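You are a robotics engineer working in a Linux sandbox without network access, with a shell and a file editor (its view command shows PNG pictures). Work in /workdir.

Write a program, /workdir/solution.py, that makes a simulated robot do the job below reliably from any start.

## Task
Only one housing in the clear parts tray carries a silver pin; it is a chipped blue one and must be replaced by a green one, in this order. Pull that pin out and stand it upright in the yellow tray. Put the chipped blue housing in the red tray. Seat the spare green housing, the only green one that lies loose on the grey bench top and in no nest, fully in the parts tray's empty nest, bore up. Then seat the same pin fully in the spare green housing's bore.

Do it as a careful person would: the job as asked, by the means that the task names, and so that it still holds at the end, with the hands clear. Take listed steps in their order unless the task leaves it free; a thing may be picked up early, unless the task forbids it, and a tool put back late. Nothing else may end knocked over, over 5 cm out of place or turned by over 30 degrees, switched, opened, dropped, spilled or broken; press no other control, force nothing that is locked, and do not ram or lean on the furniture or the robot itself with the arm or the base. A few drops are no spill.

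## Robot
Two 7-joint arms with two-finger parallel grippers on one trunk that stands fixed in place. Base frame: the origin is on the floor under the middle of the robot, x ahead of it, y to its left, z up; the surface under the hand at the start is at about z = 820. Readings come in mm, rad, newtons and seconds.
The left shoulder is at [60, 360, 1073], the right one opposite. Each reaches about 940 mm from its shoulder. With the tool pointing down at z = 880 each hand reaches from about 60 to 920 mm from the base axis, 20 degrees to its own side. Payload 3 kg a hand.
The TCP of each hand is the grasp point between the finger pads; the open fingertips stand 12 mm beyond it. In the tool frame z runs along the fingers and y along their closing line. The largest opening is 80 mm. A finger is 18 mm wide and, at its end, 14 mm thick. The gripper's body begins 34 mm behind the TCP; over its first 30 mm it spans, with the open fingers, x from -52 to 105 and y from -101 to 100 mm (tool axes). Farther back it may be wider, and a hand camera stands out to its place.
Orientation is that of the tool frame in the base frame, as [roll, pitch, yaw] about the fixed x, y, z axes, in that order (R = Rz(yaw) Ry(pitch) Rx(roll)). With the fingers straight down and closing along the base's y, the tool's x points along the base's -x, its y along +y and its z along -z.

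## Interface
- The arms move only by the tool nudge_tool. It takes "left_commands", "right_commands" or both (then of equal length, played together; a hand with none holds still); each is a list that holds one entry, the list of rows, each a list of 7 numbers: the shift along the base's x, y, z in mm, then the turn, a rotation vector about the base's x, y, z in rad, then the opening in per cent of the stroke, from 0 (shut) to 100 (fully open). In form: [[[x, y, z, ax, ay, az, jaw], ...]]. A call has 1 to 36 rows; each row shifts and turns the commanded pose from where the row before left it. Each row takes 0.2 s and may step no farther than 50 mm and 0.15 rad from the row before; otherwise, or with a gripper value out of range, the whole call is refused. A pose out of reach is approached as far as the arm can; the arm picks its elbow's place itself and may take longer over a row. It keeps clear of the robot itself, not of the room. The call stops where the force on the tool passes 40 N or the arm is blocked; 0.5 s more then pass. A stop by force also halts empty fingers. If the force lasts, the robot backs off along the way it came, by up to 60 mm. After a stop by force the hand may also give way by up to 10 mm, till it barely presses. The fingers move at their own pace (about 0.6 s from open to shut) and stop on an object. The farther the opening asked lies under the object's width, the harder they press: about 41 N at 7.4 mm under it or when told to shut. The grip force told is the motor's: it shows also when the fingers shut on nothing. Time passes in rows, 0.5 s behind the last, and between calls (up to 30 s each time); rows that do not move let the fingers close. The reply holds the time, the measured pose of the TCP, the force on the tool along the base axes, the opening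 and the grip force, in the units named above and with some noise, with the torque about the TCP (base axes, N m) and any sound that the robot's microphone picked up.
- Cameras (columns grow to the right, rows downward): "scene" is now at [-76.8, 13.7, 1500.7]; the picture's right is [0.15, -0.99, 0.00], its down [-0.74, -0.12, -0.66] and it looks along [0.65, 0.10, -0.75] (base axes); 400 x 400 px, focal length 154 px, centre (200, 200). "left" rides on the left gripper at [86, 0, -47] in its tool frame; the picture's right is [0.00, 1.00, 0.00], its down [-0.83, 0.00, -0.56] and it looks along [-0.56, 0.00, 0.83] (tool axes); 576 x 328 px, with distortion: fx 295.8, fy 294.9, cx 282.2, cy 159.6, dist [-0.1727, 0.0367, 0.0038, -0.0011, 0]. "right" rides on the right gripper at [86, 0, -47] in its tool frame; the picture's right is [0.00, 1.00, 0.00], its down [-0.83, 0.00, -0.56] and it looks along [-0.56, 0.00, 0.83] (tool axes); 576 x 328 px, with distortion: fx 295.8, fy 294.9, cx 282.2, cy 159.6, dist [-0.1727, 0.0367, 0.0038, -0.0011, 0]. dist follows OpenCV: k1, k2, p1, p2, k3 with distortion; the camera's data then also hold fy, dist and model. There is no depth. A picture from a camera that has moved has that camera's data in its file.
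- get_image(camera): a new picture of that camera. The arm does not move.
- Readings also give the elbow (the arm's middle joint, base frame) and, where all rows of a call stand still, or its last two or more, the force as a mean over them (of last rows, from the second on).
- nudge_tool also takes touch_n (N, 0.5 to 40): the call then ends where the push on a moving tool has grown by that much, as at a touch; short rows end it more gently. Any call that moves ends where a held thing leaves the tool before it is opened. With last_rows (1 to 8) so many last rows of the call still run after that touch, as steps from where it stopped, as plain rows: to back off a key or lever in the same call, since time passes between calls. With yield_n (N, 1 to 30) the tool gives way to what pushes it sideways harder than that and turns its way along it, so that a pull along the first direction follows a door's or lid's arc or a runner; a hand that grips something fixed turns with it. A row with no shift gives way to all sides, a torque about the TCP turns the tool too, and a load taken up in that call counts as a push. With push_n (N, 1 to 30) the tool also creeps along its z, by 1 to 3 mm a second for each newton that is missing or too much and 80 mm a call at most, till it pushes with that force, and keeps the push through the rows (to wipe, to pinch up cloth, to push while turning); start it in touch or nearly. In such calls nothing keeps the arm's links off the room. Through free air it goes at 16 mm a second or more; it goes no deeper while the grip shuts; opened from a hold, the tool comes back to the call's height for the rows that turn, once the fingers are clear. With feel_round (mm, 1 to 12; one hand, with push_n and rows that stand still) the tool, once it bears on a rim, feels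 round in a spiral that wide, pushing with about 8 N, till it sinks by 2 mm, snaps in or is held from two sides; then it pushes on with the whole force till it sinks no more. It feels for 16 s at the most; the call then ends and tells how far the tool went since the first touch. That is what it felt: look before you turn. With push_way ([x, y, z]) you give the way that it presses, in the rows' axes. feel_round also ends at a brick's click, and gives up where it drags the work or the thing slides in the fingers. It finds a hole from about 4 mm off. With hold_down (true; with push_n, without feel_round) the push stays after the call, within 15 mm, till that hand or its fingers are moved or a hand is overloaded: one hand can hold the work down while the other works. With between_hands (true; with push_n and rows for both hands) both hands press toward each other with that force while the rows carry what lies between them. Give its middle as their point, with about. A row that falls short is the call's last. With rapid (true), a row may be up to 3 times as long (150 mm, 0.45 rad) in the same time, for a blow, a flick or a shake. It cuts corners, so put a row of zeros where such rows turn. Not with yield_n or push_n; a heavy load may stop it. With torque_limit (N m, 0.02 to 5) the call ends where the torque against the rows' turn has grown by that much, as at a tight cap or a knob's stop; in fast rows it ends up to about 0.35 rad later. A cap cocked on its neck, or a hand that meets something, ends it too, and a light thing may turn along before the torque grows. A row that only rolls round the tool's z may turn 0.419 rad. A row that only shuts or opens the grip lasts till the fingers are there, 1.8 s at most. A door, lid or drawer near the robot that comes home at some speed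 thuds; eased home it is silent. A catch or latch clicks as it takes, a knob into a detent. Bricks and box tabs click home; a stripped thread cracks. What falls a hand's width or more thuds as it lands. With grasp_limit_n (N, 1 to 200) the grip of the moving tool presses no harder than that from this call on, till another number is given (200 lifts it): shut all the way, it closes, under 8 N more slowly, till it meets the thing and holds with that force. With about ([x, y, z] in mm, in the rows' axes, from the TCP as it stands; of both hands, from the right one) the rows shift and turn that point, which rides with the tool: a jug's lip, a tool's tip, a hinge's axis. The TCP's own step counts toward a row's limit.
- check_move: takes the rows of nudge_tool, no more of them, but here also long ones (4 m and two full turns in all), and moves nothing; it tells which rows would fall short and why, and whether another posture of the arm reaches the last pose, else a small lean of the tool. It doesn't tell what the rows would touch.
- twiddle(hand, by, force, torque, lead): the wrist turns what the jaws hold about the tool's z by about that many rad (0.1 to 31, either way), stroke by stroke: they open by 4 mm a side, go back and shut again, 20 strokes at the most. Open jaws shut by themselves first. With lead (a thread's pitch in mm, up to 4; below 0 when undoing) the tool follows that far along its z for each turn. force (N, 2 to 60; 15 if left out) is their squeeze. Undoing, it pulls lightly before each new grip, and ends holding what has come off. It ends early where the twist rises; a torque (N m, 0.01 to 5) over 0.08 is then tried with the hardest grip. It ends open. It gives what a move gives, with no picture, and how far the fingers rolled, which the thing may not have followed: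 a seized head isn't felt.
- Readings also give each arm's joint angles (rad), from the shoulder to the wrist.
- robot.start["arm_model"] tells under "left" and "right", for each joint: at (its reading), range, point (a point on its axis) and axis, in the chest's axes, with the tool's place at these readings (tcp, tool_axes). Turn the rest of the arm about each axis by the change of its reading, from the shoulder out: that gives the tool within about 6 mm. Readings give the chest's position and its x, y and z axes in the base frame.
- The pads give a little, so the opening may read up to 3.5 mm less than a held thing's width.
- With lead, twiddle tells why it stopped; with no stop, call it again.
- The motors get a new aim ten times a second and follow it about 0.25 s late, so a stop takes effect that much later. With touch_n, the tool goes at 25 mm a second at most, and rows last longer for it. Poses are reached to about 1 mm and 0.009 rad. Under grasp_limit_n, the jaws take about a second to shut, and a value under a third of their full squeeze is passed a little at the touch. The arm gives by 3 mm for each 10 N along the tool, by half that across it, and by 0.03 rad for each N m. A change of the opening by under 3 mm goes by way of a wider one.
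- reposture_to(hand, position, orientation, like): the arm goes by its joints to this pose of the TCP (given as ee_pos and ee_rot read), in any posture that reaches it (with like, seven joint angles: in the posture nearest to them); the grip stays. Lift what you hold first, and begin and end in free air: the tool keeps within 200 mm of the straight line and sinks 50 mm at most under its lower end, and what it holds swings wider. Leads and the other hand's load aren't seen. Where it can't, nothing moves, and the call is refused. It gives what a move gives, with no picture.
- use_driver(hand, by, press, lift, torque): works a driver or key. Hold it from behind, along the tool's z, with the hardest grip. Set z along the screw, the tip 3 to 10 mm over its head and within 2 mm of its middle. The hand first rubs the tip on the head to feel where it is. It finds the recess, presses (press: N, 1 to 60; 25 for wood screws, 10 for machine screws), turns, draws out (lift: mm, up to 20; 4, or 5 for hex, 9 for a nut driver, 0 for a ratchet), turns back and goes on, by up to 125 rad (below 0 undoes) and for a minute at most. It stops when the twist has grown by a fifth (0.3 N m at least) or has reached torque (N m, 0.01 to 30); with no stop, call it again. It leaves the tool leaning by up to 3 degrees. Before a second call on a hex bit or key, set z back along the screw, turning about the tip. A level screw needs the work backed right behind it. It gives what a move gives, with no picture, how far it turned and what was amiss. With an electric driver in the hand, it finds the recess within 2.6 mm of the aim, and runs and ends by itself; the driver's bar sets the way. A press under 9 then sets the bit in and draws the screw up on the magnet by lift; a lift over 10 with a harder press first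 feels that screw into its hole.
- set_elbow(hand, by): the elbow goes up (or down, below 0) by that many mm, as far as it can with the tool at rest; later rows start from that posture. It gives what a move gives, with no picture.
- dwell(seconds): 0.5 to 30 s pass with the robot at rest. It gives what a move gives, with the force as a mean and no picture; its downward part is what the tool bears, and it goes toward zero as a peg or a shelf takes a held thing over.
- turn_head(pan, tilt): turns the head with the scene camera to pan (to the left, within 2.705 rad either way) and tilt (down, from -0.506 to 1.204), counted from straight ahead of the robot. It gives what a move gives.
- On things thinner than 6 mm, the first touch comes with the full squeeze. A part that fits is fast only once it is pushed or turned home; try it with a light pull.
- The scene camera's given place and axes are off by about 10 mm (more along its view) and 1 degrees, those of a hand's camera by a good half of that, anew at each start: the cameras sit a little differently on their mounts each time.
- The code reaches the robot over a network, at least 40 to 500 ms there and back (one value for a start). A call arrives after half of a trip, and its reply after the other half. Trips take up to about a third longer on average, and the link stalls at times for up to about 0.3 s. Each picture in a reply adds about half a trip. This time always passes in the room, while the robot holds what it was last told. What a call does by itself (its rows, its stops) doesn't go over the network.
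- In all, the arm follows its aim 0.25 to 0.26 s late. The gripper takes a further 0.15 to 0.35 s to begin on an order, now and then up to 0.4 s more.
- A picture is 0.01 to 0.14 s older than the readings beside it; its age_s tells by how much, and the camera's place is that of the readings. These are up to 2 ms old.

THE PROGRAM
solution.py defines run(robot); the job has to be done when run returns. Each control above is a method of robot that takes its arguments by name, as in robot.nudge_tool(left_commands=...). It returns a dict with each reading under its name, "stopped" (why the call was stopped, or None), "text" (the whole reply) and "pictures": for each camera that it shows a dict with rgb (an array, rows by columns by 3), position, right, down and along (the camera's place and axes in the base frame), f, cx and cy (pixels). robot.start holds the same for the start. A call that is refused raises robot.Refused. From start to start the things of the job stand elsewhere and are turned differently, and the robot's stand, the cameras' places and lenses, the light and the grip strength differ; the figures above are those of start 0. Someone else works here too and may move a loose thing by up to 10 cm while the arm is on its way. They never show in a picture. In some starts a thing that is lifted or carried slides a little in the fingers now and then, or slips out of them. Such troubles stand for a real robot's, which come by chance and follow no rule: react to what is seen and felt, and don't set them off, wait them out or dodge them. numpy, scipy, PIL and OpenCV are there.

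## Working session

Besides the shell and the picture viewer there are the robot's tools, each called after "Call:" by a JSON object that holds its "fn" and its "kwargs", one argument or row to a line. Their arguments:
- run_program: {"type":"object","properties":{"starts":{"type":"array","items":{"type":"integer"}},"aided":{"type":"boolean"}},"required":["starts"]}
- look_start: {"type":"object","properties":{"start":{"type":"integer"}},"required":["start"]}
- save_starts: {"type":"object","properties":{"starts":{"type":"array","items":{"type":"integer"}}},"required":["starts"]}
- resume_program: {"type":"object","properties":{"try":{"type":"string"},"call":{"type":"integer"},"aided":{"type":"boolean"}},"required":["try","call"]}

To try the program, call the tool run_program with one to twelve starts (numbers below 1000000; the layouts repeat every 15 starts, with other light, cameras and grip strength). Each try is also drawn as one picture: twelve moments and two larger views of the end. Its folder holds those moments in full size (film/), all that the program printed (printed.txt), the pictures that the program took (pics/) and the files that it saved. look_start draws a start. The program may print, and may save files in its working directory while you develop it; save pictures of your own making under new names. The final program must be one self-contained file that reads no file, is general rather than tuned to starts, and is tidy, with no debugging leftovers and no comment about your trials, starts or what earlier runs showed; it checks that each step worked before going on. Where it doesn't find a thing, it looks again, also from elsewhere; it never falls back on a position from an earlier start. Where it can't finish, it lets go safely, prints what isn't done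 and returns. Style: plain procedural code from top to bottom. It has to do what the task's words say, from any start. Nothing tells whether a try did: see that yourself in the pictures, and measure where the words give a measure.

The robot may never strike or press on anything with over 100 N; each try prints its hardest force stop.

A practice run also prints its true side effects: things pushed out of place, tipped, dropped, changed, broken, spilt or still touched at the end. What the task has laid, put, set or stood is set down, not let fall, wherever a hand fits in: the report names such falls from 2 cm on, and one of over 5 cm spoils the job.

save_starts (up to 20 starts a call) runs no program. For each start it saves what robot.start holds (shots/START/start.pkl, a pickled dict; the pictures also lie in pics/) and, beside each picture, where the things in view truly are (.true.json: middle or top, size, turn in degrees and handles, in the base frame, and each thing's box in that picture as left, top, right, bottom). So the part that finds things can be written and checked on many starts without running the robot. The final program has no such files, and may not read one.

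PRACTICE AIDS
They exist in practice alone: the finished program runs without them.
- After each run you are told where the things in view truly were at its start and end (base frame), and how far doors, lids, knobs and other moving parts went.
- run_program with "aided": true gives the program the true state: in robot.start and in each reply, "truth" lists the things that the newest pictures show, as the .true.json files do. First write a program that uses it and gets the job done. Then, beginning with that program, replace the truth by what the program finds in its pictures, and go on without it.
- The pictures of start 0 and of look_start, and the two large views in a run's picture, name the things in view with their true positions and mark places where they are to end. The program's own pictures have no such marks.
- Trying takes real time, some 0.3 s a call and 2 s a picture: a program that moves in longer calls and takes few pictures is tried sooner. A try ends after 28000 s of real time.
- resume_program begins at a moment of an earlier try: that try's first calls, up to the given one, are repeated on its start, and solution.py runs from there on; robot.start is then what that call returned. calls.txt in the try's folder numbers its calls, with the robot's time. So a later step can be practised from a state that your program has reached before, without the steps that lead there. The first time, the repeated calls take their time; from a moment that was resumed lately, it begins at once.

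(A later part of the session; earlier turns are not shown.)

Call:
{"fn": "run_program", "kwargs": {
  "starts": [0,3,9,11],
  "aided": true
}}

```text
start 0: the program ran to its end; ended at 43 s after 22 calls; force stops 5, the hardest at 46 N; side effects: none; picture: runs/007_start0/film.png
truly, at the start (base frame, mm): short aluminium pin middle [871.0, 129.0, 911.0], turned -90.0 degrees; hold tray top [453.0, 167.0, 823.0], turned -88.0 degrees; chipped bearing housing middle [871.0, 129.0, 898.0], turned -90.0 degrees; reject tray middle [590.0, -135.0, 837.0], turned -90.0 degrees; spare bearing housing middle [277.0, 145.0, 830.0], turned -66.0 degrees; middle left green nest top [871.0, 129.0, 887.0], turned -90.0 degrees; bore top [277.0, 145.0, 820.0], turned -46.0 degrees; inspect button middle [555.0, 262.0, 880.0], slid to -0.0 (shut 0.0, open 4.0); recipe dial middle [555.0, 317.0, 880.0], turned to -45.0 degrees (shut -45.0, open 45.0); beacon switch middle [555.0, 372.0, 880.0], turned to 90.0 degrees (shut 0.0, open 90.0); bearing housing middle [772.0, -136.0, 898.0], turned -91.0 degrees; camera switch middle [555.0, 425.0, 880.0], turned to 90.0 degrees (shut 0.0, open 90.0); bearing housing middle [772.0, -218.0, 898.0], turned -90.0 degrees; aluminium pin middle [637.0, -249.0, 853.0], turned -90.0 degrees; aluminium pin middle [533.0, -249.0, 853.0], turned -90.0 degrees; bearing housing middle [772.0, -31.0, 897.0], turned -90.0 degrees
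truly, at the end (base frame, mm): short aluminium pin middle [871.0, 129.0, 911.0], turned -90.0 degrees; hold tray top [453.0, 167.0, 823.0], turned -88.0 degrees; chipped bearing housing middle [871.0, 129.0, 898.0], turned -90.0 degrees; reject tray middle [590.0, -135.0, 837.0], turned -90.0 degrees; spare bearing housing middle [277.0, 145.0, 830.0], turned -66.0 degrees; middle left green nest top [871.0, 129.0, 887.0], turned -90.0 degrees; bore top [277.0, 145.0, 820.0], turned -46.0 degrees; camera data plug middle [540.0, -483.0, 877.0], turned 90.0 degrees; camera switch middle [555.0, 425.0, 880.0], turned to 90.0 degrees (shut 0.0, open 90.0); laptop power plug middle [540.0, -397.0, 865.0], turned 90.0 degrees; beacon switch middle [555.0, 372.0, 880.0], turned to 90.0 degrees (shut 0.0, open 90.0); recipe dial middle [555.0, 317.0, 880.0], turned to -45.0 degrees (shut -45.0, open 45.0); inspect button middle [555.0, 262.0, 880.0], slid to -0.0 (shut 0.0, open 4.0); aluminium pin middle [585.0, -301.0, 853.0], turned -90.0 degrees; aluminium pin middle [533.0, -249.0, 853.0], turned -90.0 degrees
truly, parts that move: inspect button slides from 0 (shut) to 4 (open) mm: -0 at the start, -0 to -0 on the way, -0 at the end; recipe dial turns from -45 (shut) to 45 (open) degrees: -45 at the start, -45 to -45 on the way, -45 at the end; beacon switch turns from 0 (shut) to 90 (open) degrees: 90 at the start, 90 to 90 on the way, 90 at the end; camera switch turns from 0 (shut) to 90 (open) degrees: 90 at the start, 90 to 90 on the way, 90 at the end
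13 finding the housing with the pin: stopped in row 10 (left hand): the force on the tool passed its limit at 46 N (the readings are from after the stop); the commanded pose is now the measured one
20 finding the housing with the pin: stopped in row 12 (left hand): the force on the tool passed its limit at 40 N (the readings are from after the stop); the commanded pose is now the measured one
27 finding the housing with the pin: stopped in row 10 (left hand): the force on the tool passed its limit at 40 N (the readings are from after the stop); the commanded pose is now the measured one
34 finding the housing with the pin: stopped in row 10 (left hand): the force on the tool passed its limit at 42 N (the readings are from after the stop); the commanded pose is now the measured one
40 finding the housing with the pin: stopped in row 10 (left hand): the force on the tool passed its limit at 40 N (the readings are from after the stop); the commanded pose is now the measured one
42 Not done: finding the housing with the pin; standing the pin in the yellow tray; putting the chipped housing in the red tray; seating the spare housing in the nest; seating the pin in the spare housing

start 3: the program ran to its end; ended at 197 s after 124 calls; force stops 1, the hardest at 40 N; side effects: none; picture: runs/007_start3/film.png
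truly, at the start (base frame, mm): short aluminium pin middle [871.0, -71.0, 911.0], turned -90.0 degrees; hold tray top [400.0, 3.0, 822.0], turned -164.0 degrees; chipped bearing housing middle [871.0, -71.0, 898.0], turned -90.0 degrees; reject tray middle [590.0, -335.0, 837.0], turned -90.0 degrees; spare bearing housing middle [350.0, -228.0, 830.0], turned -118.0 degrees; middle left green nest top [871.0, -71.0, 887.0], turned -90.0 degrees; bore top [350.0, -228.0, 820.0], turned -98.0 degrees; aluminium pin middle [533.0, -449.0, 853.0], turned -90.0 degrees; aluminium pin middle [585.0, -501.0, 853.0], turned -90.0 degrees; aluminium pin middle [637.0, -449.0, 853.0], turned -90.0 degrees; pin block middle [585.0, -475.0, 832.0], turned 0.0 degrees; laptop power plug middle [540.0, -597.0, 865.0], turned 90.0 degrees; bearing housing middle [772.0, -418.0, 898.0], turned -90.0 degrees; bearing housing middle [772.0, -498.0, 898.0], turned -90.0 degrees; bearing housing middle [772.0, -336.0, 898.0], turned -91.0 degrees; camera data plug middle [540.0, -683.0, 877.0], turned 90.0 degrees
truly, at the end (base frame, mm): short aluminium pin middle [399.0, 2.0, 848.0], turned -63.0 degrees; hold tray top [400.0, 3.0, 822.0], turned -164.0 degrees; chipped bearing housing middle [594.0, -336.0, 835.0], turned -159.0 degrees; reject tray middle [590.0, -335.0, 837.0], turned -90.0 degrees; spare bearing housing middle [374.0, -223.0, 830.0], turned 95.0 degrees; middle left green nest top [871.0, -71.0, 887.0], turned -90.0 degrees; bore top [374.0, -223.0, 820.0], turned 115.0 degrees; aluminium pin middle [533.0, -449.0, 853.0], turned -90.0 degrees; pin block middle [585.0, -475.0, 832.0], turned 0.0 degrees; pass tray middle [590.0, -195.0, 837.0], turned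 -90.0 degrees; hold tray middle [400.0, 3.0, 837.0], turned -164.0 degrees; camera switch middle [555.0, 225.0, 880.0], turned to 90.0 degrees (shut 0.0, open 90.0); bearing housing middle [772.0, -336.0, 898.0], turned -91.0 degrees; bearing housing middle [772.0, -418.0, 898.0], turned -90.0 degrees
truly, parts that move: camera switch turns from 0 (shut) to 90 (open) degrees: 90 at the start, 90 to 90 on the way, 90 at the end; recipe dial turns from -45 (shut) to 45 (open) degrees: -45 at the start, -45 to -45 on the way, -45 at the end; beacon switch turns from 0 (shut) to 90 (open) degrees: 90 at the start, 90 to 90 on the way, 90 at the end
63 putting the chipped housing in the red tray: stopped in row 1 (right hand): the force on the tool passed its limit at 40 N (the readings are from after the stop); the commanded pose is now the measured one
136 seating the spare housing in the nest: the hand does not reach its place
145 seating the spare housing in the nest: the hand does not reach its place
155 seating the spare housing in the nest: the hand does not reach its place
165 seating the spare housing in the nest: the hand does not reach its place
173 seating the spare housing in the nest: the hand does not reach its place
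197 Not done: seating the spare housing in the nest; seating the pin in the spare housing

start 9: the program ran to its end; ended at 43 s after 22 calls; force stops 5, the hardest at 40 N; side effects: none; picture: runs/007_start9/film.png
truly, at the start (base frame, mm): short aluminium pin middle [871.0, 29.0, 911.0], turned -90.0 degrees; hold tray top [590.0, 45.0, 822.0], turned -90.0 degrees; chipped bearing housing middle [871.0, 29.0, 898.0], turned -90.0 degrees; reject tray middle [590.0, -235.0, 837.0], turned -90.0 degrees; spare bearing housing middle [246.0, 97.0, 830.0], turned 19.0 degrees; middle left green nest top [871.0, 29.0, 887.0], turned -90.0 degrees; bore top [246.0, 97.0, 820.0], turned 39.0 degrees; camera switch middle [555.0, 325.0, 880.0], turned to 90.0 degrees (shut 0.0, open 90.0); beacon switch middle [555.0, 272.0, 880.0], turned to 90.0 degrees (shut 0.0, open 90.0); recipe dial middle [555.0, 217.0, 880.0], turned to -45.0 degrees (shut -45.0, open 45.0); inspect button middle [555.0, 162.0, 880.0], slid to -0.0 (shut 0.0, open 4.0); aluminium pin middle [533.0, -349.0, 853.0], turned -90.0 degrees; aluminium pin middle [637.0, -349.0, 853.0], turned -90.0 degrees; aluminium pin middle [585.0, -401.0, 853.0], turned -90.0 degrees; bearing housing middle [772.0, -236.0, 898.0], turned -91.0 degrees; pin block middle [585.0, -375.0, 832.0], turned 0.0 degrees
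truly, at the end (base frame, mm): short aluminium pin middle [871.0, 29.0, 911.0], turned -90.0 degrees; hold tray top [590.0, 45.0, 822.0], turned -90.0 degrees; chipped bearing housing middle [871.0, 29.0, 898.0], turned -90.0 degrees; reject tray middle [590.0, -235.0, 837.0], turned -90.0 degrees; spare bearing housing middle [246.0, 97.0, 830.0], turned 19.0 degrees; middle left green nest top [871.0, 29.0, 887.0], turned -90.0 degrees; bore top [246.0, 97.0, 820.0], turned 39.0 degrees; laptop power plug middle [540.0, -497.0, 865.0], turned 90.0 degrees; camera data plug middle [540.0, -583.0, 877.0], turned 90.0 degrees; aluminium pin middle [533.0, -349.0, 853.0], turned -90.0 degrees; camera switch middle [555.0, 325.0, 880.0], turned to 90.0 degrees (shut 0.0, open 90.0); aluminium pin middle [585.0, -401.0, 853.0], turned -90.0 degrees; beacon switch middle [555.0, 272.0, 880.0], turned to 90.0 degrees (shut 0.0, open 90.0); pin block middle [585.0, -375.0, 832.0], turned 0.0 degrees; aluminium pin middle [637.0, -349.0, 853.0], turned -90.0 degrees; recipe dial middle [555.0, 217.0, 880.0], turned to -45.0 degrees (shut -45.0, open 45.0)
truly, parts that move: camera switch turns from 0 (shut) to 90 (open) degrees: 90 at the start, 90 to 90 on the way, 90 at the end; beacon switch turns from 0 (shut) to 90 (open) degrees: 90 at the start, 90 to 90 on the way, 90 at the end; recipe dial turns from -45 (shut) to 45 (open) degrees: -45 at the start, -45 to -45 on the way, -45 at the end; inspect button slides from 0 (shut) to 4 (open) mm: -0 at the start, -0 to -0 on the way, -0 at the end
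13 finding the housing with the pin: stopped in row 11 (left hand): the force on the tool passed its limit at 40 N (the readings are from after the stop); the commanded pose is now the measured one
20 finding the housing with the pin: stopped in row 11 (left hand): the force on the tool passed its limit at 40 N (the readings are from after the stop); the commanded pose is now the measured one
27 finding the housing with the pin: stopped in row 11 (left hand): the force on the tool passed its limit at 40 N (the readings are from after the stop); the commanded pose is now the measured one
34 finding the housing with the pin: stopped in row 11 (left hand): the force on the tool passed its limit at 40 N (the readings are from after the stop); the commanded pose is now the measured one
41 finding the housing with the pin: stopped in row 11 (left hand): the force on the tool passed its limit at 40 N (the readings are from after the stop); the commanded pose is now the measured one
43 Not done: finding the housing with the pin; standing the pin in the yellow tray; putting the chipped housing in the red tray; seating the spare housing in the nest; seating the pin in the spare housing

start 11: the program ran to its end; ended at 234 s after 150 calls; force stops 2, the hardest at 45 N; side effects: none; picture: runs/007_start11/film.png
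truly, at the start (base frame, mm): short aluminium pin middle [871.0, 179.0, 911.0], turned -90.0 degrees; hold tray top [590.0, 195.0, 822.0], turned -90.0 degrees; chipped bearing housing middle [871.0, 179.0, 898.0], turned -90.0 degrees; reject tray middle [590.0, -85.0, 837.0], turned -90.0 degrees; spare bearing housing middle [339.0, -149.0, 830.0], turned 53.0 degrees; middle left green nest top [871.0, 179.0, 887.0], turned -90.0 degrees; bore top [339.0, -149.0, 820.0], turned 73.0 degrees; inspect button middle [555.0, 312.0, 880.0], slid to -0.0 (shut 0.0, open 4.0); recipe dial middle [555.0, 367.0, 880.0], turned to -45.0 degrees (shut -45.0, open 45.0); beacon switch middle [555.0, 422.0, 880.0], turned to 90.0 degrees (shut 0.0, open 90.0); aluminium pin middle [637.0, -199.0, 853.0], turned -90.0 degrees; aluminium pin middle [585.0, -251.0, 853.0], turned -90.0 degrees; aluminium pin middle [533.0, -199.0, 853.0], turned -90.0 degrees; bearing housing middle [772.0, -168.0, 898.0], turned -90.0 degrees; bearing housing middle [772.0, -248.0, 898.0], turned -90.0 degrees; camera switch middle [555.0, 475.0, 880.0], turned to 90.0 degrees (shut 0.0, open 90.0)
truly, at the end (base frame, mm): short aluminium pin middle [593.0, 189.0, 848.0], turned -128.0 degrees; hold tray top [590.0, 195.0, 822.0], turned -90.0 degrees; chipped bearing housing middle [592.0, -88.0, 835.0], turned -127.0 degrees; reject tray middle [590.0, -85.0, 837.0], turned -90.0 degrees; spare bearing housing middle [371.0, 30.0, 830.0], turned 30.0 degrees; middle left green nest top [871.0, 179.0, 887.0], turned -90.0 degrees; bore top [371.0, 30.0, 820.0], turned 50.0 degrees; camera data plug middle [540.0, -433.0, 877.0], turned 90.0 degrees; beacon switch middle [555.0,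 422.0, 880.0], turned to 90.0 degrees (shut 0.0, open 90.0); laptop power plug middle [540.0, -347.0, 865.0], turned 90.0 degrees; laptop middle [719.0, -667.0, 973.0], turned -122.0 degrees
truly, parts that move: inspect button slides from 0 (shut) to 4 (open) mm: -0 at the start, -0 to -0 on the way, -0 at the end; recipe dial turns from -45 (shut) to 45 (open) degrees: -45 at the start, -45 to -45 on the way, -45 at the end; beacon switch turns from 0 (shut) to 90 (open) degrees: 90 at the start, 90 to 90 on the way, 90 at the end; camera switch turns from 0 (shut) to 90 (open) degrees: 90 at the start, 90 to 90 on the way, 90 at the end
163 seating the spare housing in the nest: the spare housing does not go all the way down
202 seating the spare housing in the nest: stopped in row 2 (left hand): it sank and bears again, or is held from two sides; the commanded pose is now the measured one
208 seating the spare housing in the nest: the hand does not reach its place
214 seating the spare housing in the nest: stopped in row 1 (left hand): the force on the tool passed its limit at 45 N (the readings are from after the stop); the commanded pose is now the measured one
218 seating the spare housing in the nest: stopped in row 6 (left hand): the force on the tool passed its limit at 44 N (the readings are from after the stop); the commanded pose is now the measured one
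234 Not done: seating the spare housing in the nest; seating the pin in the spare housing
```

```bash
cd /workdir/runs; head -12 007_start0/log.txt | cut -c1-250; echo; sed -n 1,75p 007_start3/log.txt | cut -c1-230
```

```text
#1 4.3 find_pinned_housing>use_hand>park>travel r 18 [ 338.7 -510.1 1129.5] miss [-1.3 -0.1 -0.5] h-59.8 l29.1 F [1.0, 0.4, 0.4] w 79.9  
#2 turn_head 
#3 9.8 find_pinned_housing>look_over_bench>park>travel l 18 [ 339.1  511.1 1131.4] miss [-0.9  1.1  1.4] h60.1 l29.0 F [-0.3, -0.3, -0.4] w 80.2  
#4   PIC 1 find_pinned_housing>look_over_bench short[871, 129, 911] y-90.0 t0 chipp[871, 129, 898] y-90.0 t0 spare[277, 145, 830] y-66.0 t0
        blue_candidates [] [([926., 147., 897.]), ([ 821., -129.,  897.]), ([ 824., -300.,  897.]), ([ 824., -216.,  897.]), ([1034., -303.,  897.]), ([1034., -216.,  897.]), ([ 932., -300.,  897.]), ([ 932., -219.,  897.])]
#5 12.9 find_pinned_housing>inspect>look_down_on>travel l 15 [ 627.5  323.4 1097. ] miss [-254.8  165.7   30. ] h21.1 l29.2 F [-0.2, 0.4, 0.1] w 80.2 stopped in row 10 (left hand): the force on the tool passed its limit at 46 N (the reading ['stops s
PRINT finding the housing with the pin: stopped in row 10 (left hand): the force on the tool passed its limit at 46 N (the readings are from after the stop); the commanded pose is now the measured one
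#6 15.2 find_pinned_housing>use_hand>park>travel l 8 [ 340.8  508.7 1129.4] miss [ 0.8 -1.3 -0.6] h60.1 l28.2 F [-0.3, -0.1, -0.5] w 80.2  ['stops so far: 1, the hardest at 46 N']
#7 turn_head 
#8   PIC 2 find_pinned_housing>look_over_bench short[871, 129, 911] y-90.0 t0 chipp[871, 129, 898] y-90.0 t0 spare[277, 145, 830] y-66.0 t0
        blue_candidates [] [([914., 144., 897.]), ([ 818., -126.,  897.]), ([ 929., -123.,  897.]), ([1025., -294.,  897.]), ([ 818., -297.,  897.]), ([ 815., -210.,  897.]), ([ 929., -294.,  897.]), ([1025., -210.,  897.]), ([ 914., -216.,  897.])]
#9 20.0 find_pinned_housing>inspect>look_down_on>travel l 15 [ 701.1  265.  1086.2] miss [-169.3  110.    19.2] h9.6 l28.2 F [-3.8, 0.4, 0.6] w 80.2 stopped in row 12 (left hand): the force on the tool passed its limit at 40 N (the reading ['stops so

#1 4.3 find_pinned_housing>use_hand>park>travel r 18 [ 340.7 -507.9 1128. ] miss [ 0.7  2.1 -2. ] h-60.1 l28.9 F [-0.3, 0.4, -0.6] w 79.9  
#2 turn_head 
#3 10.2 find_pinned_housing>look_over_bench>park>travel l 18 [ 339.7  509.5 1128.5] miss [-0.3 -0.5 -1.5] h60.1 l29.0 F [0.0, -0.3, -0.2] w 80.1  
#4   PIC 1 find_pinned_housing>look_over_bench short[871, -71, 911] y-90.0 t0 chipp[871, -71, 898] y-90.0 t0 spare[350, -228, 830] y-118.0 t0
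        blue_candidates [] [([881., -57., 897.]), ([ 791., -324.,  897.]), ([1001., -327.,  897.]), ([ 791., -486.,  897.]), ([ 998., -489.,  897.]), ([ 893., -327.,  897.]), ([ 791., -405.,  897.]), ([ 896., -486.,  897.]), ([ 99
#5 14.8 find_pinned_housing>inspect>look_down_on>travel r 15 [ 840.1  -75.8 1070.9] miss [ 1.3 -3.2  3.9] h20.4 l28.9 F [0.0, 0.4, 0.7] w 79.9  
#6   PIC 2 find_pinned_housing>inspect>look_down_on>look short[871, -71, 911] y-90.0 t0 chipp[871, -71, 898] y-90.0 t0 spare[350, -228, 830] y-118.0 t0
        cal z 887.0 q 0.86 [-0.2 -0.7 -5.6] [5.1 3.  4.3]
        fit seated pin x1 [870.8 -70.6 887. ] yaw 5.4 tilt 0.0 q 1.00 
#7 17.3 find_pinned_housing>inspect>look_down_on>travel r 2 [826.6 -84.6 995.7] miss [-1.7  0.3 -3.2] h20.5 l29.4 F [0.0, 1.0, -0.2] w 79.9  
#8   PIC 3 find_pinned_housing>inspect>look_down_on>look short[871, -71, 911] y-90.0 t0 chipp[871, -71, 898] y-90.0 t0 spare[350, -228, 830] y-118.0 t0
#9 19.2 find_pinned_housing>inspect>travel r 3 [871.6 -70.6 965.3] miss [ 1.  -1.1 -0.6] h20.0 l28.9 F [-0.4, 0.0, -1.4] w 79.9  
#10   PIC 4 find_pinned_housing>inspect>look short[871, -71, 911] y-90.0 t0 chipp[871, -71, 898] y-90.0 t0 spare[350, -228, 830] y-118.0 t0
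        fit green x1 [ 771.7 -150.4  887. ] yaw 89.8 tilt 0.0 q 0.91 
        fit green x1 [771.8 -70.4 887. ] yaw 88.9 tilt 0.0 q 0.96 
        fit green x1 [ 971.1 -150.9  887. ] yaw 89.7 tilt 0.0 q 0.92 
        fit green x1 [971.6 -70.7 887. ] yaw 90.3 tilt 0.0 q 0.93 
        fit green x1 [ 870.7 -150.5  887. ] yaw 90.3 tilt 0.0 q 0.90 
        cal z 886.1 q 0.96 [-1.1 -1.  -5.4] [1.3 9.9 1.4]
        fit seated pin x3 [870.3 -71.5 886.1] yaw -16.4 tilt 0.0 q 0.93 
        fit nest x2 [870.6 -71.6 886.1] yaw 90.0 tilt 0.0 q 0.94 
#11 25.1 stand_pin_in_yellow_tray>put_in_tray>pick>travel r 3 [870.2 -69.2 965.9] miss [-0.4  1.5  1.5] h20.0 l29.0 F [0.0, 0.7, 0.0] w 49.9  
#12   PIC 5 stand_pin_in_yellow_tray>put_in_tray>pick>look_again>look short[871, -71, 911] y-90.0 t0 chipp[871, -71, 898] y-90.0 t0 spare[350, -228, 830] y-118.0 t0
        fit seated pin x1 [870.  -71.3 886.1] yaw -23.4 tilt 0.0 q 0.91 
#13 26.7 stand_pin_in_yellow_tray>put_in_tray>pick>settle>move r 1 [868.8 -70.3 952.6] miss [-1.3  0.6 -0.8] h19.5 l29.0 F [-0.4, -0.3, 0.5] w 49.9  
#14 28.7 stand_pin_in_yellow_tray>put_in_tray>pick>move r 6 [869.7 -70.6 928.1] miss [-0.4  0.3  0.7] h19.5 l28.9 F [-0.6, 0.5, -0.2] w 49.9  
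#15   PIC 6 stand_pin_in_yellow_tray>put_in_tray>pick>look_again>look short[871, -71, 911] y-90.0 t0 chipp[871, -71, 898] y-90.0 t0 spare[350, -228, 830] y-118.0 t0
        fit seated pin x1 [870.  -71.3 886.1] yaw -23.0 tilt 0.0 q 0.74 
#16 30.3 stand_pin_in_yellow_tray>put_in_tray>pick>settle>move r 1 [869.7 -70.6 927.7] miss [-0.1  0.2 -0.2] h19.5 l28.9 F [0.4, 0.6, -0.2] w 49.9  
#17 32.1 stand_pin_in_yellow_tray>put_in_tray>pick>set_jaw r 2 [869.7 -70.6 927.6] miss [ 0.   0.  -0.1] h19.5 l28.9 F [-0.7, -0.8, 0.3] w 24.1  
#18 33.8 stand_pin_in_yellow_tray>put_in_tray>pick>move r 4 [870.8 -73.2 957.3] miss [ 1.1 -2.6 -0.3] h19.6 l29.4 F [-0.4, -0.2, -1.2] w 24.1  
        tray_in_view ['yellow'] (([408.,   8., 824.]), np.float64(1.8151424220741028))
#19 39.3 stand_pin_in_yellow_tray>put_in_tray>find_tray>look_down_on>travel r 19 [376.2 -20.5 976.9] miss [-0.7  3.7  2.1] h46.8 l28.4 F [-1.0, 0.5, -1.2] w 24.1  
#20   PIC 7 stand_pin_in_yellow_tray>put_in_tray>find_tray>look_down_on>look short[377, -20, 960] y-63.0 t1 chipp[872, -72, 898] y-89.0 t0 spare[350, -228, 830] y-118.0 t0
        tray_in_view ['yellow'] (([400.,   0., 824.]), np.float64(1.8151424220741028))
#21 42.0 stand_pin_in_yellow_tray>put_in_tray>travel r 4 [401.   -2.5 924.4] miss [ 1.2 -3.4 -0.9] h46.7 l29.2 F [0.0, 0.1, -0.9] w 24.1  
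#22 43.7 stand_pin_in_yellow_tray>put_in_tray>lower>move r 3 [400.3   1.7 879.6] miss [ 0.5  0.8 -1.7] h46.1 l28.9 F [-0.2, -0.3, -0.3] w 24.1  
#23   PIC 8 stand_pin_in_yellow_tray>put_in_tray>lower>look_in_hand>look short[401, 3, 863] y-63.0 t1 chipp[872, -72, 898] y-89.0 t0 spare[350, -228, 830] y-118.0 t0
        fit pin x1 [399.9   1.7 837.1] yaw 3.3 tilt 1.4 q 0.84 [-20.2   0.1  36.9]
        fit pin x1 [399.9   1.7 837.1] yaw 3.3 tilt 1.4 q 0.84 [-20.2   0.1  36.9]
#24 46.9 stand_pin_in_yellow_tray>put_in_tray>lower>press_down r 8 [399.6   1.4 864.7] miss [-0.7 -0.3  5.1] h46.2 l28.9 F [-1.1, 0.0, 0.3] w 24.1 stopped in row 8 (right hand): the force on the tool changed by as much as was aske
#25   PIC 9 stand_pin_in_yellow_tray>put_in_tray>lower>look_in_hand>look short[400, 2, 848] y-63.0 t1 chipp[872, -72, 898] y-89.0 t0 spare[350, -228, 830] y-118.0 t0
        fit pin x1 [399.4   1.7 823.7] yaw 3.1 tilt 1.4 q 0.81 [-19.1  -0.1  36. ]
        fit pin x1 [399.4   1.7 823.7] yaw 3.1 tilt 1.4 q 0.81 [-19.1  -0.1  36. ]
#26 49.3 stand_pin_in_yellow_tray>put_in_tray>let_go>set_jaw r 2 [398.4   1.2 864.9] miss [-1.2 -0.2  0.2] h46.2 l28.9 F [0.6, -0.7, -0.5] w 46.5  
#27 50.9 stand_pin_in_yellow_tray>put_in_tray>let_go>move r 4 [399.7   0.5 905.9] miss [ 1.3 -0.7  1. ] h46.5 l28.9 F [-0.7, -0.3, 0.0] w 46.5  
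#28   PIC 10 stand_pin_in_yellow_tray>put_in_tray>let_go>look short[399, 2, 848] y-63.0 t0 chipp[872, -72, 898] y-89.0 t0 spare[350, -228, 830] y-118.0 t0
#29 53.0 stand_pin_in_yellow_tray>put_in_tray>let_go>look_down_on>travel r 4 [367.4 -26.9 936.1] miss [-1.3  3.7  1.7] h46.5 l29.0 F [-0.1, -0.1, 0.7] w 46.5  
#30   PIC 11 stand_pin_in_yellow_tray>put_in_tray>let_go>look_down_on>look short[399, 2, 848] y-63.0 t0 chipp[872, -72, 898] y-89.0 t0 spare[350, -228, 830] y-118.0 t0
        fit pin x2 [398.8   1.6 824.2] yaw -12.8 tilt 0.0 q 0.69 
#31 57.4 put_blue_in_red_tray>put_in_tray>pick>travel r 14 [871.6 -74.3 947.6] miss [ 1.  -2.4  1.7] h19.8 l29.2 F [0.4, -0.3, 0.8] w 61.1  
#32   PIC 12 put_blue_in_red_tray>put_in_tray>pick>look_again>look short[399, 2, 848] y-63.0 t0 chipp[872, -72, 898] y-89.0 t0 spare[350, -228, 830] y-118.0 t0
        fit blue x1 [871.5 -72.6 886.1] yaw 90.6 tilt 0.0 q 0.79 
#33 59.1 put_blue_in_red_tray>put_in_tray>pick>settle>move r 1 [871.8 -72.5 934. ] miss [ 0.3  0.2 -0.9] h19.8 l28.7 F [-0.9, -0.1, -1.0] w 61.1  
#34 61.1 put_blue_in_red_tray>put_in_tray>pick>move r 6 [869.6 -72.5 908.3] miss [-1.9  0.2 -0.6] h19.4 l29.3 F [-0.8, -0.8, 2.0] w 61.1  
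#35   PIC 13 put_blue_in_red_tray>put_in_tray>pick>look_again>look short[399, 2, 848] y-63.0 t0 chipp[872, -72, 898] y-89.0 t0 spare[350, -228, 830] y-118.0 t0
        fit blue x1 [871.4 -72.5 886.1] yaw 90.4 tilt 0.0 q 0.82 
#36 63.0 put_blue_in_red_tray>put_in_tray>pick>settle>move r 1 [870.3 -72.  908. ] miss [-1.1 -0.1  0.3] h19.3 l28.8 F [-0.2, 0.5, 1.3] w 61.1 stopped in row 1 (right hand): the force on the tool passed its limit at 40 N (the read
PRINT putting the chipped housing in the red tray: stopped in row 1 (right hand): the force on the tool passed its limit at 40 N (the readings are from after the stop); the commanded pose is now the measured one
#37 64.7 put_blue_in_red_tray>put_in_tray>pick>travel r 4 [871.4 -70.5 944.3] miss [-0.   1.4 -0.4] h19.3 l28.8 F [-0.6, 0.2, -0.7] w 61.1  ['stops so far: 1, the hardest at 40 N']
#38   PIC 14 put_blue_in_red_tray>put_in_tray>pick>look_again>look short[399, 2, 848] y-63.0 t0 chipp[872, -72, 898] y-89.0 t0 spare[350, -228, 830] y-118.0 t0
        fit blue x1 [871.3 -72.7 886.1] yaw 90.6 tilt 0.0 q 0.80 
#39 66.3 put_blue_in_red_tray>put_in_tray>pick>settle>move r 1 [872.4 -73.1 935. ] miss [ 1.2 -0.7  1.5] h19.7 l29.2 F [0.5, -0.1, -0.6] w 61.1  ['stops so far: 1, the hardest at 40 N']
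#40 68.3 put_blue_in_red_tray>put_in_tray>pick>move r 6 [871.  -73.1 908.2] miss [-0.2 -0.7  0.7] h19.7 l29.3 F [-0.7, -1.4, 3.4] w 61.0  ['stops so far: 1, the hardest at 40 N']
#41   PIC 15 put_blue_in_red_tray>put_in_tray>pick>look_again>look short[399, 2, 848] y-63.0 t0 chipp[872, -72, 898] y-89.0 t0 spare[350, -228, 830] y-118.0 t0
        fit blue x1 [871.2 -72.5 886.1] yaw 90.6 tilt 0.0 q 0.82 
#42 69.9 put_blue_in_red_tray>put_in_tray>pick>settle>move r 1 [871.3 -72.8 908.1] miss [-0.3 -0.8  0.4] h19.2 l28.9 F [-2.0, -3.1, 4.2] w 61.1  ['stops so far: 1, the hardest at 40 N']
#43 70.9 put_blue_in_red_tray>put_in_tray>pick>settle>move r 1 [871.4 -71.8 908. ] miss [-0.2  0.2  0.3] h19.7 l29.0 F [-1.4, -1.6, 4.6] w 61.2  ['stops so far: 1, the hardest at 40 N']
#44 73.0 put_blue_in_red_tray>put_in_tray>pick>set_jaw r 2 [871.7 -70.5 908.2] miss [0.3 1.3 0.2] h19.6 l28.7 F [-0.8, -0.5, 4.9] w 35.8  ['stops so far: 1, the hardest at 40 N']
#45 74.6 put_blue_in_red_tray>put_in_tray>pick>move r 4 [871.1 -72.  934.9] miss [-0.6 -1.5 -3.3] h19.6 l28.7 F [-0.2, 0.3, 0.0] w 35.8  ['stops so far: 1, the hardest at 40 N']
        tray_in_view ['red'] (([ 608., -328.,  824.]), np.float64(0.0))
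#46 79.9 put_blue_in_red_tray>put_in_tray>find_tray>look_down_on>travel r 14 [ 580.5 -289.2  976.3] miss [1.1 3.9 1.7] h-49.9 l29.3 F [-0.4, -0.1, -0.9] w 35.8  ['stops so far: 1, the hardest at 40 N']
#47   PIC 16 put_blue_in_red_tray>put_in_tray>find_tray>look_down_on>look short[399, 2, 848] y-63.0 t0 chipp[581, -290, 967] y-159.0 t1 spare[350, -228, 830] y-118.0 t0
        tray_in_view ['red'] (([ 592., -336.,  824.]), np.float64(0.0))
#48 82.1 put_blue_in_red_tray>put_in_tray>travel r 4 [ 592.4 -338.2  905. ] miss [ 0.  -2.3 -1.2] h-49.8 l28.7 F [0.5, -0.6, 0.4] w 35.8  ['stops so far: 1, the hardest at 40 N']
```

View /workdir/runs/007_start0/film.png

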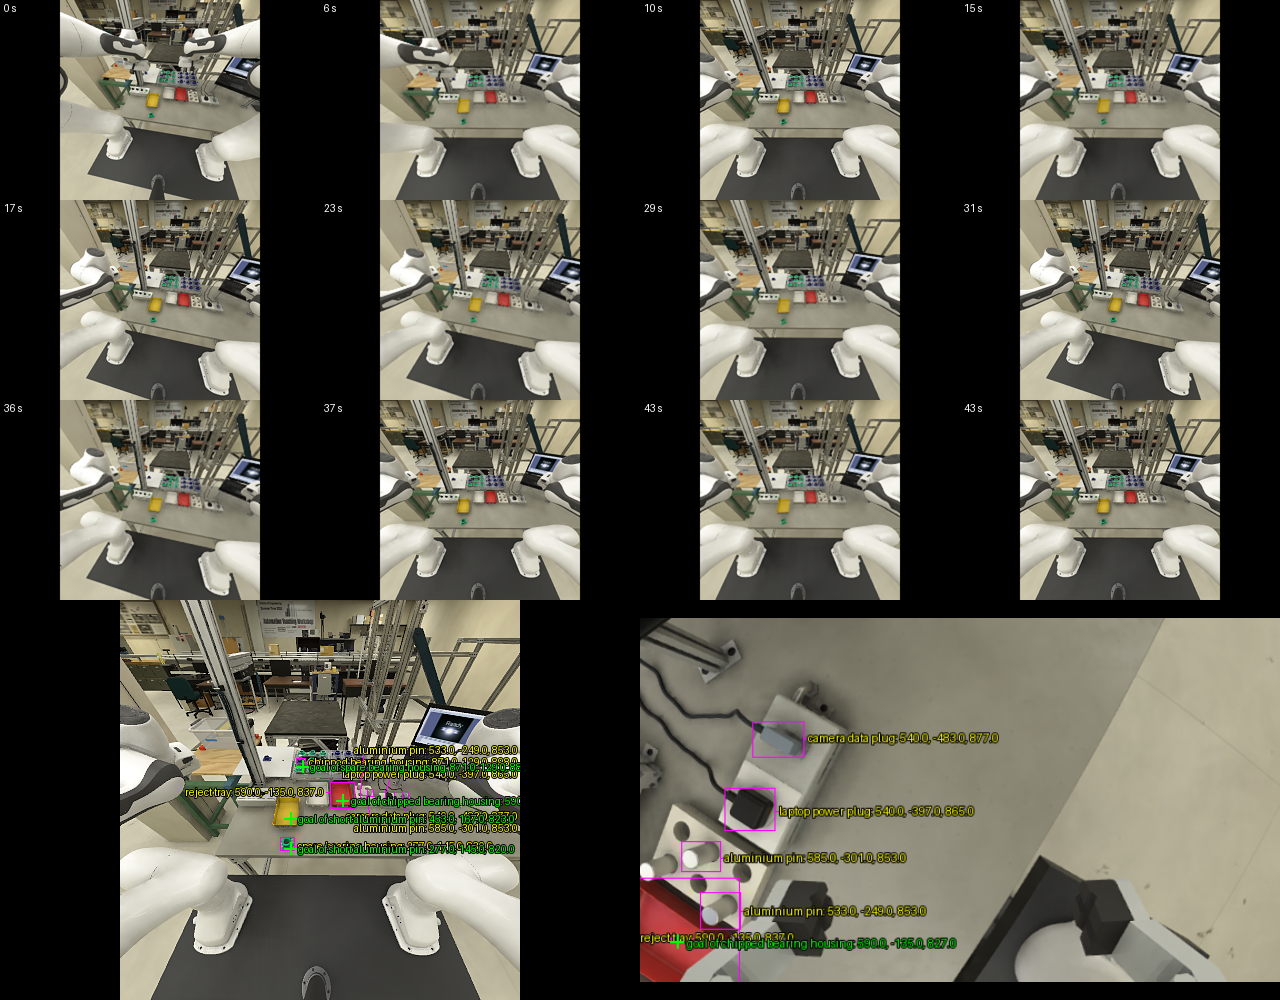

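```bash
cd /workdir/runs; sed -n 100,135p 007_start3/log.txt | cut -c1-230 | sed 's/seat_green_in_nest>//'; echo; grep -n "seat_green" 007_start11/log.txt | head -1; awk '/seat_green/{f=1} f' 007_start11/log.txt | sed 's/seat_green_in_nest>//;s/the force on the tool changed by as much as was aske.*/TOUCH/' | cut -c1-200 | head -64
```

```text
        fit green x1 [ 349.7 -228.8  820. ] yaw 61.6 tilt 0.0 q 0.75 
#67 109.6 pick>settle>move r 1 [ 350.7 -229.   868.2] miss [ 0.6 -0.8  1.6] h171.9 l28.7 F [-0.3, -0.2, 0.5] w 65.2  ['stops so far: 1, the hardest at 40 N']
#68 111.6 pick>move r 6 [ 350.2 -226.1  840. ] miss [ 0.1  2.1 -0.6] h171.9 l29.2 F [0.4, -0.1, 0.0] w 65.2  ['stops so far: 1, the hardest at 40 N']
#69   PIC 23 pick>look_again>look short[399, 2, 848] y-63.0 t0 chipp[594, -336, 835] y-159.0 t0 spare[350, -228, 830] y-118.0 t0
        fit green x1 [ 349.9 -228.8  820. ] yaw 61.2 tilt 0.0 q 0.63 
#70 113.2 pick>settle>move r 1 [ 351.1 -228.3  841. ] miss [ 1.2 -0.3  0.4] h171.9 l29.2 F [0.0, -0.5, -0.2] w 65.2  ['stops so far: 1, the hardest at 40 N']
#71 114.2 pick>settle>move r 1 [ 349.5 -228.3  841.1] miss [-0.4 -0.3  0.5] h171.9 l28.7 F [0.1, -0.2, 0.5] w 65.2  ['stops so far: 1, the hardest at 40 N']
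#72 116.3 pick>set_jaw r 2 [ 349.6 -228.3  841. ] miss [ 0.1  0.  -0.1] h171.9 l28.7 F [-0.9, -0.2, 0.5] w 39.9  ['stops so far: 1, the hardest at 40 N']
#73 118.0 pick>move r 4 [ 350.9 -228.4  870.6] miss [ 1.3 -0.1 -0.4] h172.2 l29.1 F [-0.2, 0.9, 0.4] w 39.9  ['stops so far: 1, the hardest at 40 N']
#74 126.0 look_at_nest>look_down_on>travel r 36 [ 644.2 -139.   964.1] miss [-1.1  1.6  0.4] h19.2 l29.1 F [-0.7, -0.3, 0.4] w 39.4  ['stops so far: 1, the hardest at 40 N']
#75 128.3 look_at_nest>look_down_on>travel r 7 [823.4 -83.7 988.3] miss [-3.8  0.7  1.2] h19.2 l29.2 F [0.2, 0.1, -0.4] w 39.4  ['stops so far: 1, the hardest at 40 N']
#76   PIC 24 look_at_nest>look_down_on>look short[399, 2, 848] y-63.0 t0 chipp[594, -336, 835] y-159.0 t0 spare[824, -84, 978] y93.0 t0
        fit nest x1 [870.6 -71.6 886.1] yaw 90.0 tilt 0.0 q 1.00 
#77   PIC 25 look_in_hand>look short[399, 2, 848] y-63.0 t0 chipp[594, -336, 835] y-159.0 t0 spare[824, -84, 978] y93.0 t0
        fit green x1 [823.3 -84.8 966.9] yaw -86.3 tilt 2.0 q 0.78 [-10.7   0.2  18.7]
        fit green x1 [823.3 -84.7 966.9] yaw -86.3 tilt 1.9 q 0.79 [-10.7   0.2  18.7]
#78 131.4 lower>move r 4 [868.6 -71.9 930. ] miss [-1.9 -1.3  2.7] h16.1 l29.6 F [-0.3, 0.0, 0.1] w 39.4  ['stops so far: 1, the hardest at 40 N']
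#79   PIC 26 lower>look_in_hand>look short[399, 2, 848] y-63.0 t0 chipp[594, -336, 835] y-159.0 t0 spare[869, -71, 918] y90.0 t1
        fit green x1 [868.6 -71.7 908.1] yaw -89.7 tilt 0.2 q 0.93 [-10.2  -0.1  18.1]
        fit green x1 [868.6 -71.7 908.1] yaw -89.7 tilt 0.1 q 0.91 [-10.3  -0.1  18.2]
#80 133.3 lower>settle>move r 1 [868.6 -71.3 926.4] miss [-2.1  0.5  8.6] h16.2 l29.6 F [-0.4, -0.3, -0.1] w 39.4  ['stops so far: 1, the hardest at 40 N']
#81 134.3 lower>settle>move r 1 [868.7 -72.2 923.4] miss [-2.  -0.4  5.6] h15.7 l29.6 F [0.0, -0.1, -1.0] w 39.4  ['stops so far: 1, the hardest at 40 N']
#82 135.3 lower>settle>move r 1 [869.4 -72.6 922.3] miss [-1.3 -0.8  4.5] h15.7 l29.6 F [-0.1, 0.4, -0.7] w 39.4  ['stops so far: 1, the hardest at 40 N']
#83 136.3 lower>settle>move r 1 [869.4 -74.1 921.3] miss [-1.3 -2.3  3.5] h15.7 l29.6 F [-0.6, 0.3, -0.5] w 39.4  ['stops so far: 1, the hardest at 40 N']
PRINT seating the spare housing in the nest: the hand does not reach its place
#84 137.3 look_at_nest>look_down_on>travel r 3 [870.6 -75.4 945.3] miss [ 42.3  11.3 -41.8] h15.6 l29.6 F [-0.2, -0.2, -0.1] w 39.4  ['stops so far: 1, the hardest at 40 N']
#85   PIC 27 look_at_nest>look_down_on>look short[399, 2, 848] y-63.0 t0 chipp[594, -336, 835] y-159.0 t0 spare[870, -75, 935] y90.0 t1
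        fit nest x1 [870.7 -71.4 886.1] yaw 90.0 tilt 0.0 q 0.69 
#86   PIC 28 look_in_hand>look short[399, 2, 848] y-63.0 t0 chipp[594, -336, 835] y-159.0 t0 spare[870, -75, 935] y90.0 t1
        fit green x1 [870.1 -75.6 923.9] yaw -90.2 tilt 0.3 q 0.92 [-10.4  -0.1  18.3]
        fit green x1 [870.1 -75.6 923.9] yaw -90.2 tilt 0.3 q 0.92 [-10.4  -0.1  18.3]
#87 139.7 lower>move r 1 [870.5 -74.  942.3] miss [-0.7 -2.8 15.1] h15.7 l29.6 F [0.2, -0.1, -0.2] w 39.4  ['stops so far: 1, the hardest at 40 N']
#88   PIC 29 lower>look_in_hand>look short[399, 2, 848] y-63.0 t0 chipp[594, -336, 835] y-159.0 t0 spare[870, -74, 931] y90.0 t1
        fit green x1 [870.3 -74.6 921. ] yaw -90.1 tilt 0.3 q 0.98 [-10.4  -0.1  18.3]
        fit green x1 [870.3 -74.6 921. ] yaw -90.1 tilt 0.3 q 0.98 [-10.4  -0.1  18.3]
#89 141.5 lower>settle>move r 2 [870.6 -74.2 935.4] miss [-0.4 -3.5 18.2] h15.7 l29.6 F [0.3, 0.2, -1.4] w 39.4  ['stops so far: 1, the hardest at 40 N']

80:#52 73.6 seat_green_in_nest>pick>locate>find_on_bench>look_down_on>travel l 9 [ 275.6 -139.9 1018.9] miss [ 0.5  2.1 -0.9] h-29.7 l29.2 F [-0.3, 0.1, 0.9] w 57.5  
#52 73.6 pick>locate>find_on_bench>look_down_on>travel l 9 [ 275.6 -139.9 1018.9] miss [ 0.5  2.1 -0.9] h-29.7 l29.2 F [-0.3, 0.1, 0.9] w 57.5  
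#53   PIC 19 pick>locate>find_on_bench>look_down_on>look short[593, 189, 848] y-128.0 t0 chipp[592, -88, 835] y-127.0 t0 spare[339, -149, 830] y53.0 t0
        fit green x1 [ 339.7 -149.4  820. ] yaw 53.3 tilt 0.0 q 0.60 
#54 check_move every row is in reach
#55 76.1 pick>travel l 6 [ 339.6 -145.6  872.1] miss [ 0.8  3.3 -4.1] h-49.6 l28.8 F [0.5, -0.2, 0.4] w 65.3  
#56   PIC 20 pick>look_again>look short[593, 189, 848] y-128.0 t0 chipp[592, -88, 835] y-127.0 t0 spare[339, -149, 830] y53.0 t0
        fit green x1 [ 338.7 -149.4  820. ] yaw 53.2 tilt 0.0 q 0.76 
#57 77.1 pick>settle>move l 1 [ 338.8 -150.4  867.3] miss [-0.2 -1.8  1.6] h-49.4 l29.1 F [0.3, -0.1, 0.3] w 65.3  
#58 77.9 pick>settle>move l 1 [ 339.2 -148.6  865.6] miss [ 0.2  0.  -0.1] h-49.4 l29.2 F [0.1, -0.2, -0.6] w 65.3  
#59 79.7 pick>move l 6 [ 340.1 -150.3  840. ] miss [ 1.1 -1.7  0.3] h-49.2 l28.8 F [0.2, 0.1, -0.3] w 65.3  
#60   PIC 21 pick>look_again>look short[593, 189, 848] y-128.0 t0 chipp[592, -88, 835] y-127.0 t0 spare[339, -149, 830] y53.0 t0
        fit green x1 [ 338.8 -149.3  820. ] yaw 53.2 tilt 0.0 q 0.70 
#61 80.7 pick>settle>move l 1 [ 338.6 -149.3  839. ] miss [-0.4 -0.5 -0.4] h-49.6 l28.8 F [-0.4, 0.5, 0.4] w 65.3  
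#62 82.5 pick>set_jaw l 2 [ 338.4 -149.3  840.7] miss [-0.2  0.   1.7] h-49.7 l28.8 F [-1.0, 0.9, 4.8] w 39.6  
#63 83.9 pick>move l 4 [ 338.9 -149.9  869.5] miss [ 0.5 -0.6 -1.2] h-49.5 l29.1 F [-0.2, 0.6, -0.9] w 39.6  
#64 89.3 look_at_nest>look_down_on>travel l 24 [826.3 189.2 985.7] miss [-1.3  0.5 -0.7] h-12.6 l28.9 F [-0.8, 0.4, 0.8] w 39.6  
#65   PIC 22 look_at_nest>look_down_on>look short[593, 189, 848] y-128.0 t0 chipp[592, -88, 835] y-127.0 t0 spare[829, 189, 975] y69.0 t1
        fit nest x1 [871.4 178.5 887. ] yaw 90.1 tilt 0.0 q 1.00 
#66   PIC 23 look_in_hand>look short[593, 189, 848] y-128.0 t0 chipp[592, -88, 835] y-127.0 t0 spare[829, 189, 975] y69.0 t1
        fit green x1 [828.8 188.9 964.9] yaw 86.8 tilt 1.6 q 0.26 [-8.7 -0.1 19.4]
        fit green x1 [831.8 188.1 969.7] yaw 72.8 tilt 1.2 q 0.38 [-3.7  0.  16.7]
#67 91.5 lower>move l 4 [871.6 178.9 928.2] miss [0.9 0.3 0.6] h-12.6 l29.0 F [0.1, 0.0, 0.9] w 39.6  
#68   PIC 24 lower>look_in_hand>look short[593, 189, 848] y-128.0 t0 chipp[592, -88, 835] y-127.0 t0 spare[874, 178, 917] y69.0 t1
        fit green x1 [873.6 177.4 907.4] yaw 90.9 tilt 0.8 q 0.53 [-8.2  0.1 19.4]
        fit green x1 [874.2 177.3 908.5] yaw 87.7 tilt 0.9 q 0.55 [-7.1  0.1 18.7]
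#69 92.8 lower>settle>move l 1 [869.5 179.7 918.2] miss [ 0.1 -0.3  0.6] h-13.2 l29.0 F [0.2, 0.0, 0.2] w 39.6  
#70   PIC 25 lower>look_in_hand>look short[593, 189, 848] y-128.0 t0 chipp[592, -88, 835] y-127.0 t0 spare[872, 179, 908] y68.0 t1
        fit green x1 [872.9 178.3 899.2] yaw 90.2 tilt 1.2 q 0.52 [-6.6  0.1 18.4]
        fit green x1 [872.9 178.3 899.2] yaw 90.2 tilt 1.2 q 0.52 [-6.6  0.1 18.4]
#71 94.2 lower>settle>move l 1 [867.6 179.5 913.6] miss [-0.6 -0.3  1.3] h-13.6 l28.4 F [-0.1, 1.1, 2.6] w 39.6  
#72 95.0 lower>settle>move l 1 [868.3 179.4 913.2] miss [ 0.1 -0.4  0.9] h-13.6 l28.3 F [-0.5, 0.2, 4.1] w 39.6  
#73 96.0 lower>press_down l 5 [868.  178.9 912.3] miss [-0.3 -0.5 11.6] h-13.7 l28.4 F [-0.2, -0.9, 1.1] w 39.6 stopped in row 3 (left hand): TOUCH
#74   PIC 26 lower>look_in_hand>look short[593, 189, 848] y-128.0 t0 chipp[592, -88, 835] y-127.0 t0 spare[870, 179, 902] y67.0 t4
        fit green x1 [869.8 178.4 892.1] yaw 88.3 tilt 3.5 q 0.49 [-8.6 -0.2 18.6]
        fit green x1 [870.1 178.3 892.5] yaw 94.1 tilt 3.3 q 0.52 [-8.2 -0.2 18.4]
#75 113.8 lower l 2 [864.7 182.2 912.5] miss [-3.3  3.3  0.2] h-14.4 l28.3 F [-0.8, -0.1, 7.5] w 39.6  ['the left tool went since the first touch: [-3.7, 2.4, 0.1]']
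#76 115.0 lower>press_down l 4 [864.9 182.6 912.4] miss [0.2 0.4 9.9] h-14.1 l28.6 F [-0.6, -0.2, 0.4] w 39.6 stopped in row 3 (left hand): TOUCH
#77   PIC 27 lower>look_in_hand>look short[593, 189, 848] y-128.0 t0 chipp[592, -88, 835] y-127.0 t0 spare[867, 182, 902] y67.0 t4
        fit green x1 [866.9 182.2 893.4] yaw 85.1 tilt 3.6 q 0.54 [-7.6 -0.3 17.8]
        fit green x1 [865.9 182.5 891.7] yaw 87.2 tilt 4.3 q 0.52 [-9.2 -0.2 18.8]
#78 116.5 lower>move l 2 [864.4 183.  925.7] miss [-0.5  0.4 -0.5] h-13.2 l28.3 F [-0.2, -0.1, -0.2] w 39.6  
#79 117.3 lower>move l 1 [868.8 179.8 926.4] miss [0.5 0.8 0.8] h-9.1 l31.8 F [-0.4, 0.2, -0.6] w 39.6  
#80   PIC 28 lower>look_in_hand>look short[593, 189, 848] y-128.0 t0 chipp[592, -88, 835] y-127.0 t0 spare[871, 179, 915] y72.0 t1
        fit green x1 [871.2 179.  906.3] yaw 90.4 tilt 0.7 q 0.56 [-8.3 -0.2 18.3]
        fit green x1 [871.2 179.  906.3] yaw 90.4 tilt 0.7 q 0.56 [-8.3 -0.2 18.3]
#81 118.6 lower>settle>move l 1 [868.3 178.9 915.8] miss [-0.5 -0.5 -1. ] h-9.1 l32.2 F [0.1, 0.2, 0.1] w 39.6  
#82   PIC 29 lower>look_in_hand>look short[593, 189, 848] y-128.0 t0 chipp[592, -88, 835] y-127.0 t0 spare[871, 178, 905] y72.0 t1
        fit green x1 [871.1 178.  896.3] yaw 90.5 tilt 0.4 q 0.54 [-8.1 -0.2 18.2]
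        fit green x1 [871.1 178.  896.3] yaw 90.5 tilt 0.4 q 0.54 [-8.1 -0.2 18.2]
#83 120.0 lower>settle>move l 1 [868.8 178.6 913.8] miss [ 0.2 -0.8  1.1] h-9.0 l32.5 F [1.2, 0.2, 1.2] w 39.6  
#84 120.8 lower>settle>move l 1 [868.8 179.5 913.6] miss [0.2 0.1 0.9] h-9.6 l32.4 F [-0.1, -0.9, 2.7] w 39.6  
#85 121.9 lower>press_down l 5 [868.6 179.5 913.6] miss [-0.2  0.  12.5] h-9.5 l32.5 F [-1.1, 0.0, 1.3] w 39.6 stopped in row 3 (left hand): TOUCH
#86   PIC 30 lower>look_in_hand>look short[593, 189, 848] y-128.0 t0 chipp[592, -88, 835] y-127.0 t0 spare[871, 179, 903] y71.0 t0
        fit green x1 [871.6 178.6 893.9] yaw 89.0 tilt 0.2 q 0.51 [-8.5 -0.2 18.4]
        fit green x1 [871.6 178.6 893.9] yaw 89.0 tilt 0.2 q 0.51 [-8.5 -0.2 18.4]
#87 139.7 lower l 2 [866.5 185.4 912. ] miss [-2.1  5.9 -1.6] h-6.6 l31.5 F [-2.4, -2.4, 8.5] w 39.6  ['the left tool went since the first touch: [-2.2, 5.6, -1.7]']
#88 140.7 lower>press_down l 4 [866.7 186.5 912. ] miss [ 0.2  1.1 10. ] h-6.4 l31.5 F [-0.1, 0.3, 0.8] w 39.6 stopped in row 2 (left hand): TOUCH
#89   PIC 31 lower>look_in_hand>look short[593, 189, 848] y-128.0 t0 chipp[592, -88, 835] y-127.0 t0 spare[869, 187, 902] y75.0 t3
        fit green x1 [869.2 186.7 893.1] yaw 93.4 tilt 3.1 q 0.54 [-8.  -0.3 17.7]
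        fit green x1 [868.6 186.7 892.1] yaw 93.3 tilt 3.3 q 0.53 [-9.  -0.3 18.3]
#90 142.2 lower>move l 2 [867.2 187.2 925.2] miss [ 0.5  0.7 -0.6] h-5.4 l31.6 F [1.0, 0.4, -0.5] w 39.6  
#91 143.0 lower>move l 1 [867.8 178.7 925.5] miss [-0.6 -0.4 -0.1] h-8.5 l33.2 F [-0.6, -0.6, 0.3] w 39.6  
#92   PIC 32 lower>look_in_hand>look short[593, 189, 848] y-128.0 t0 chipp[592, -88, 835] y-127.0 t0 spare[871, 179, 915] y72.0 t1
        fit green x1 [869.7 178.3 904.3] yaw 92.1 tilt 1.3 q 0.56 [-10.4  -0.2  19.1]
```

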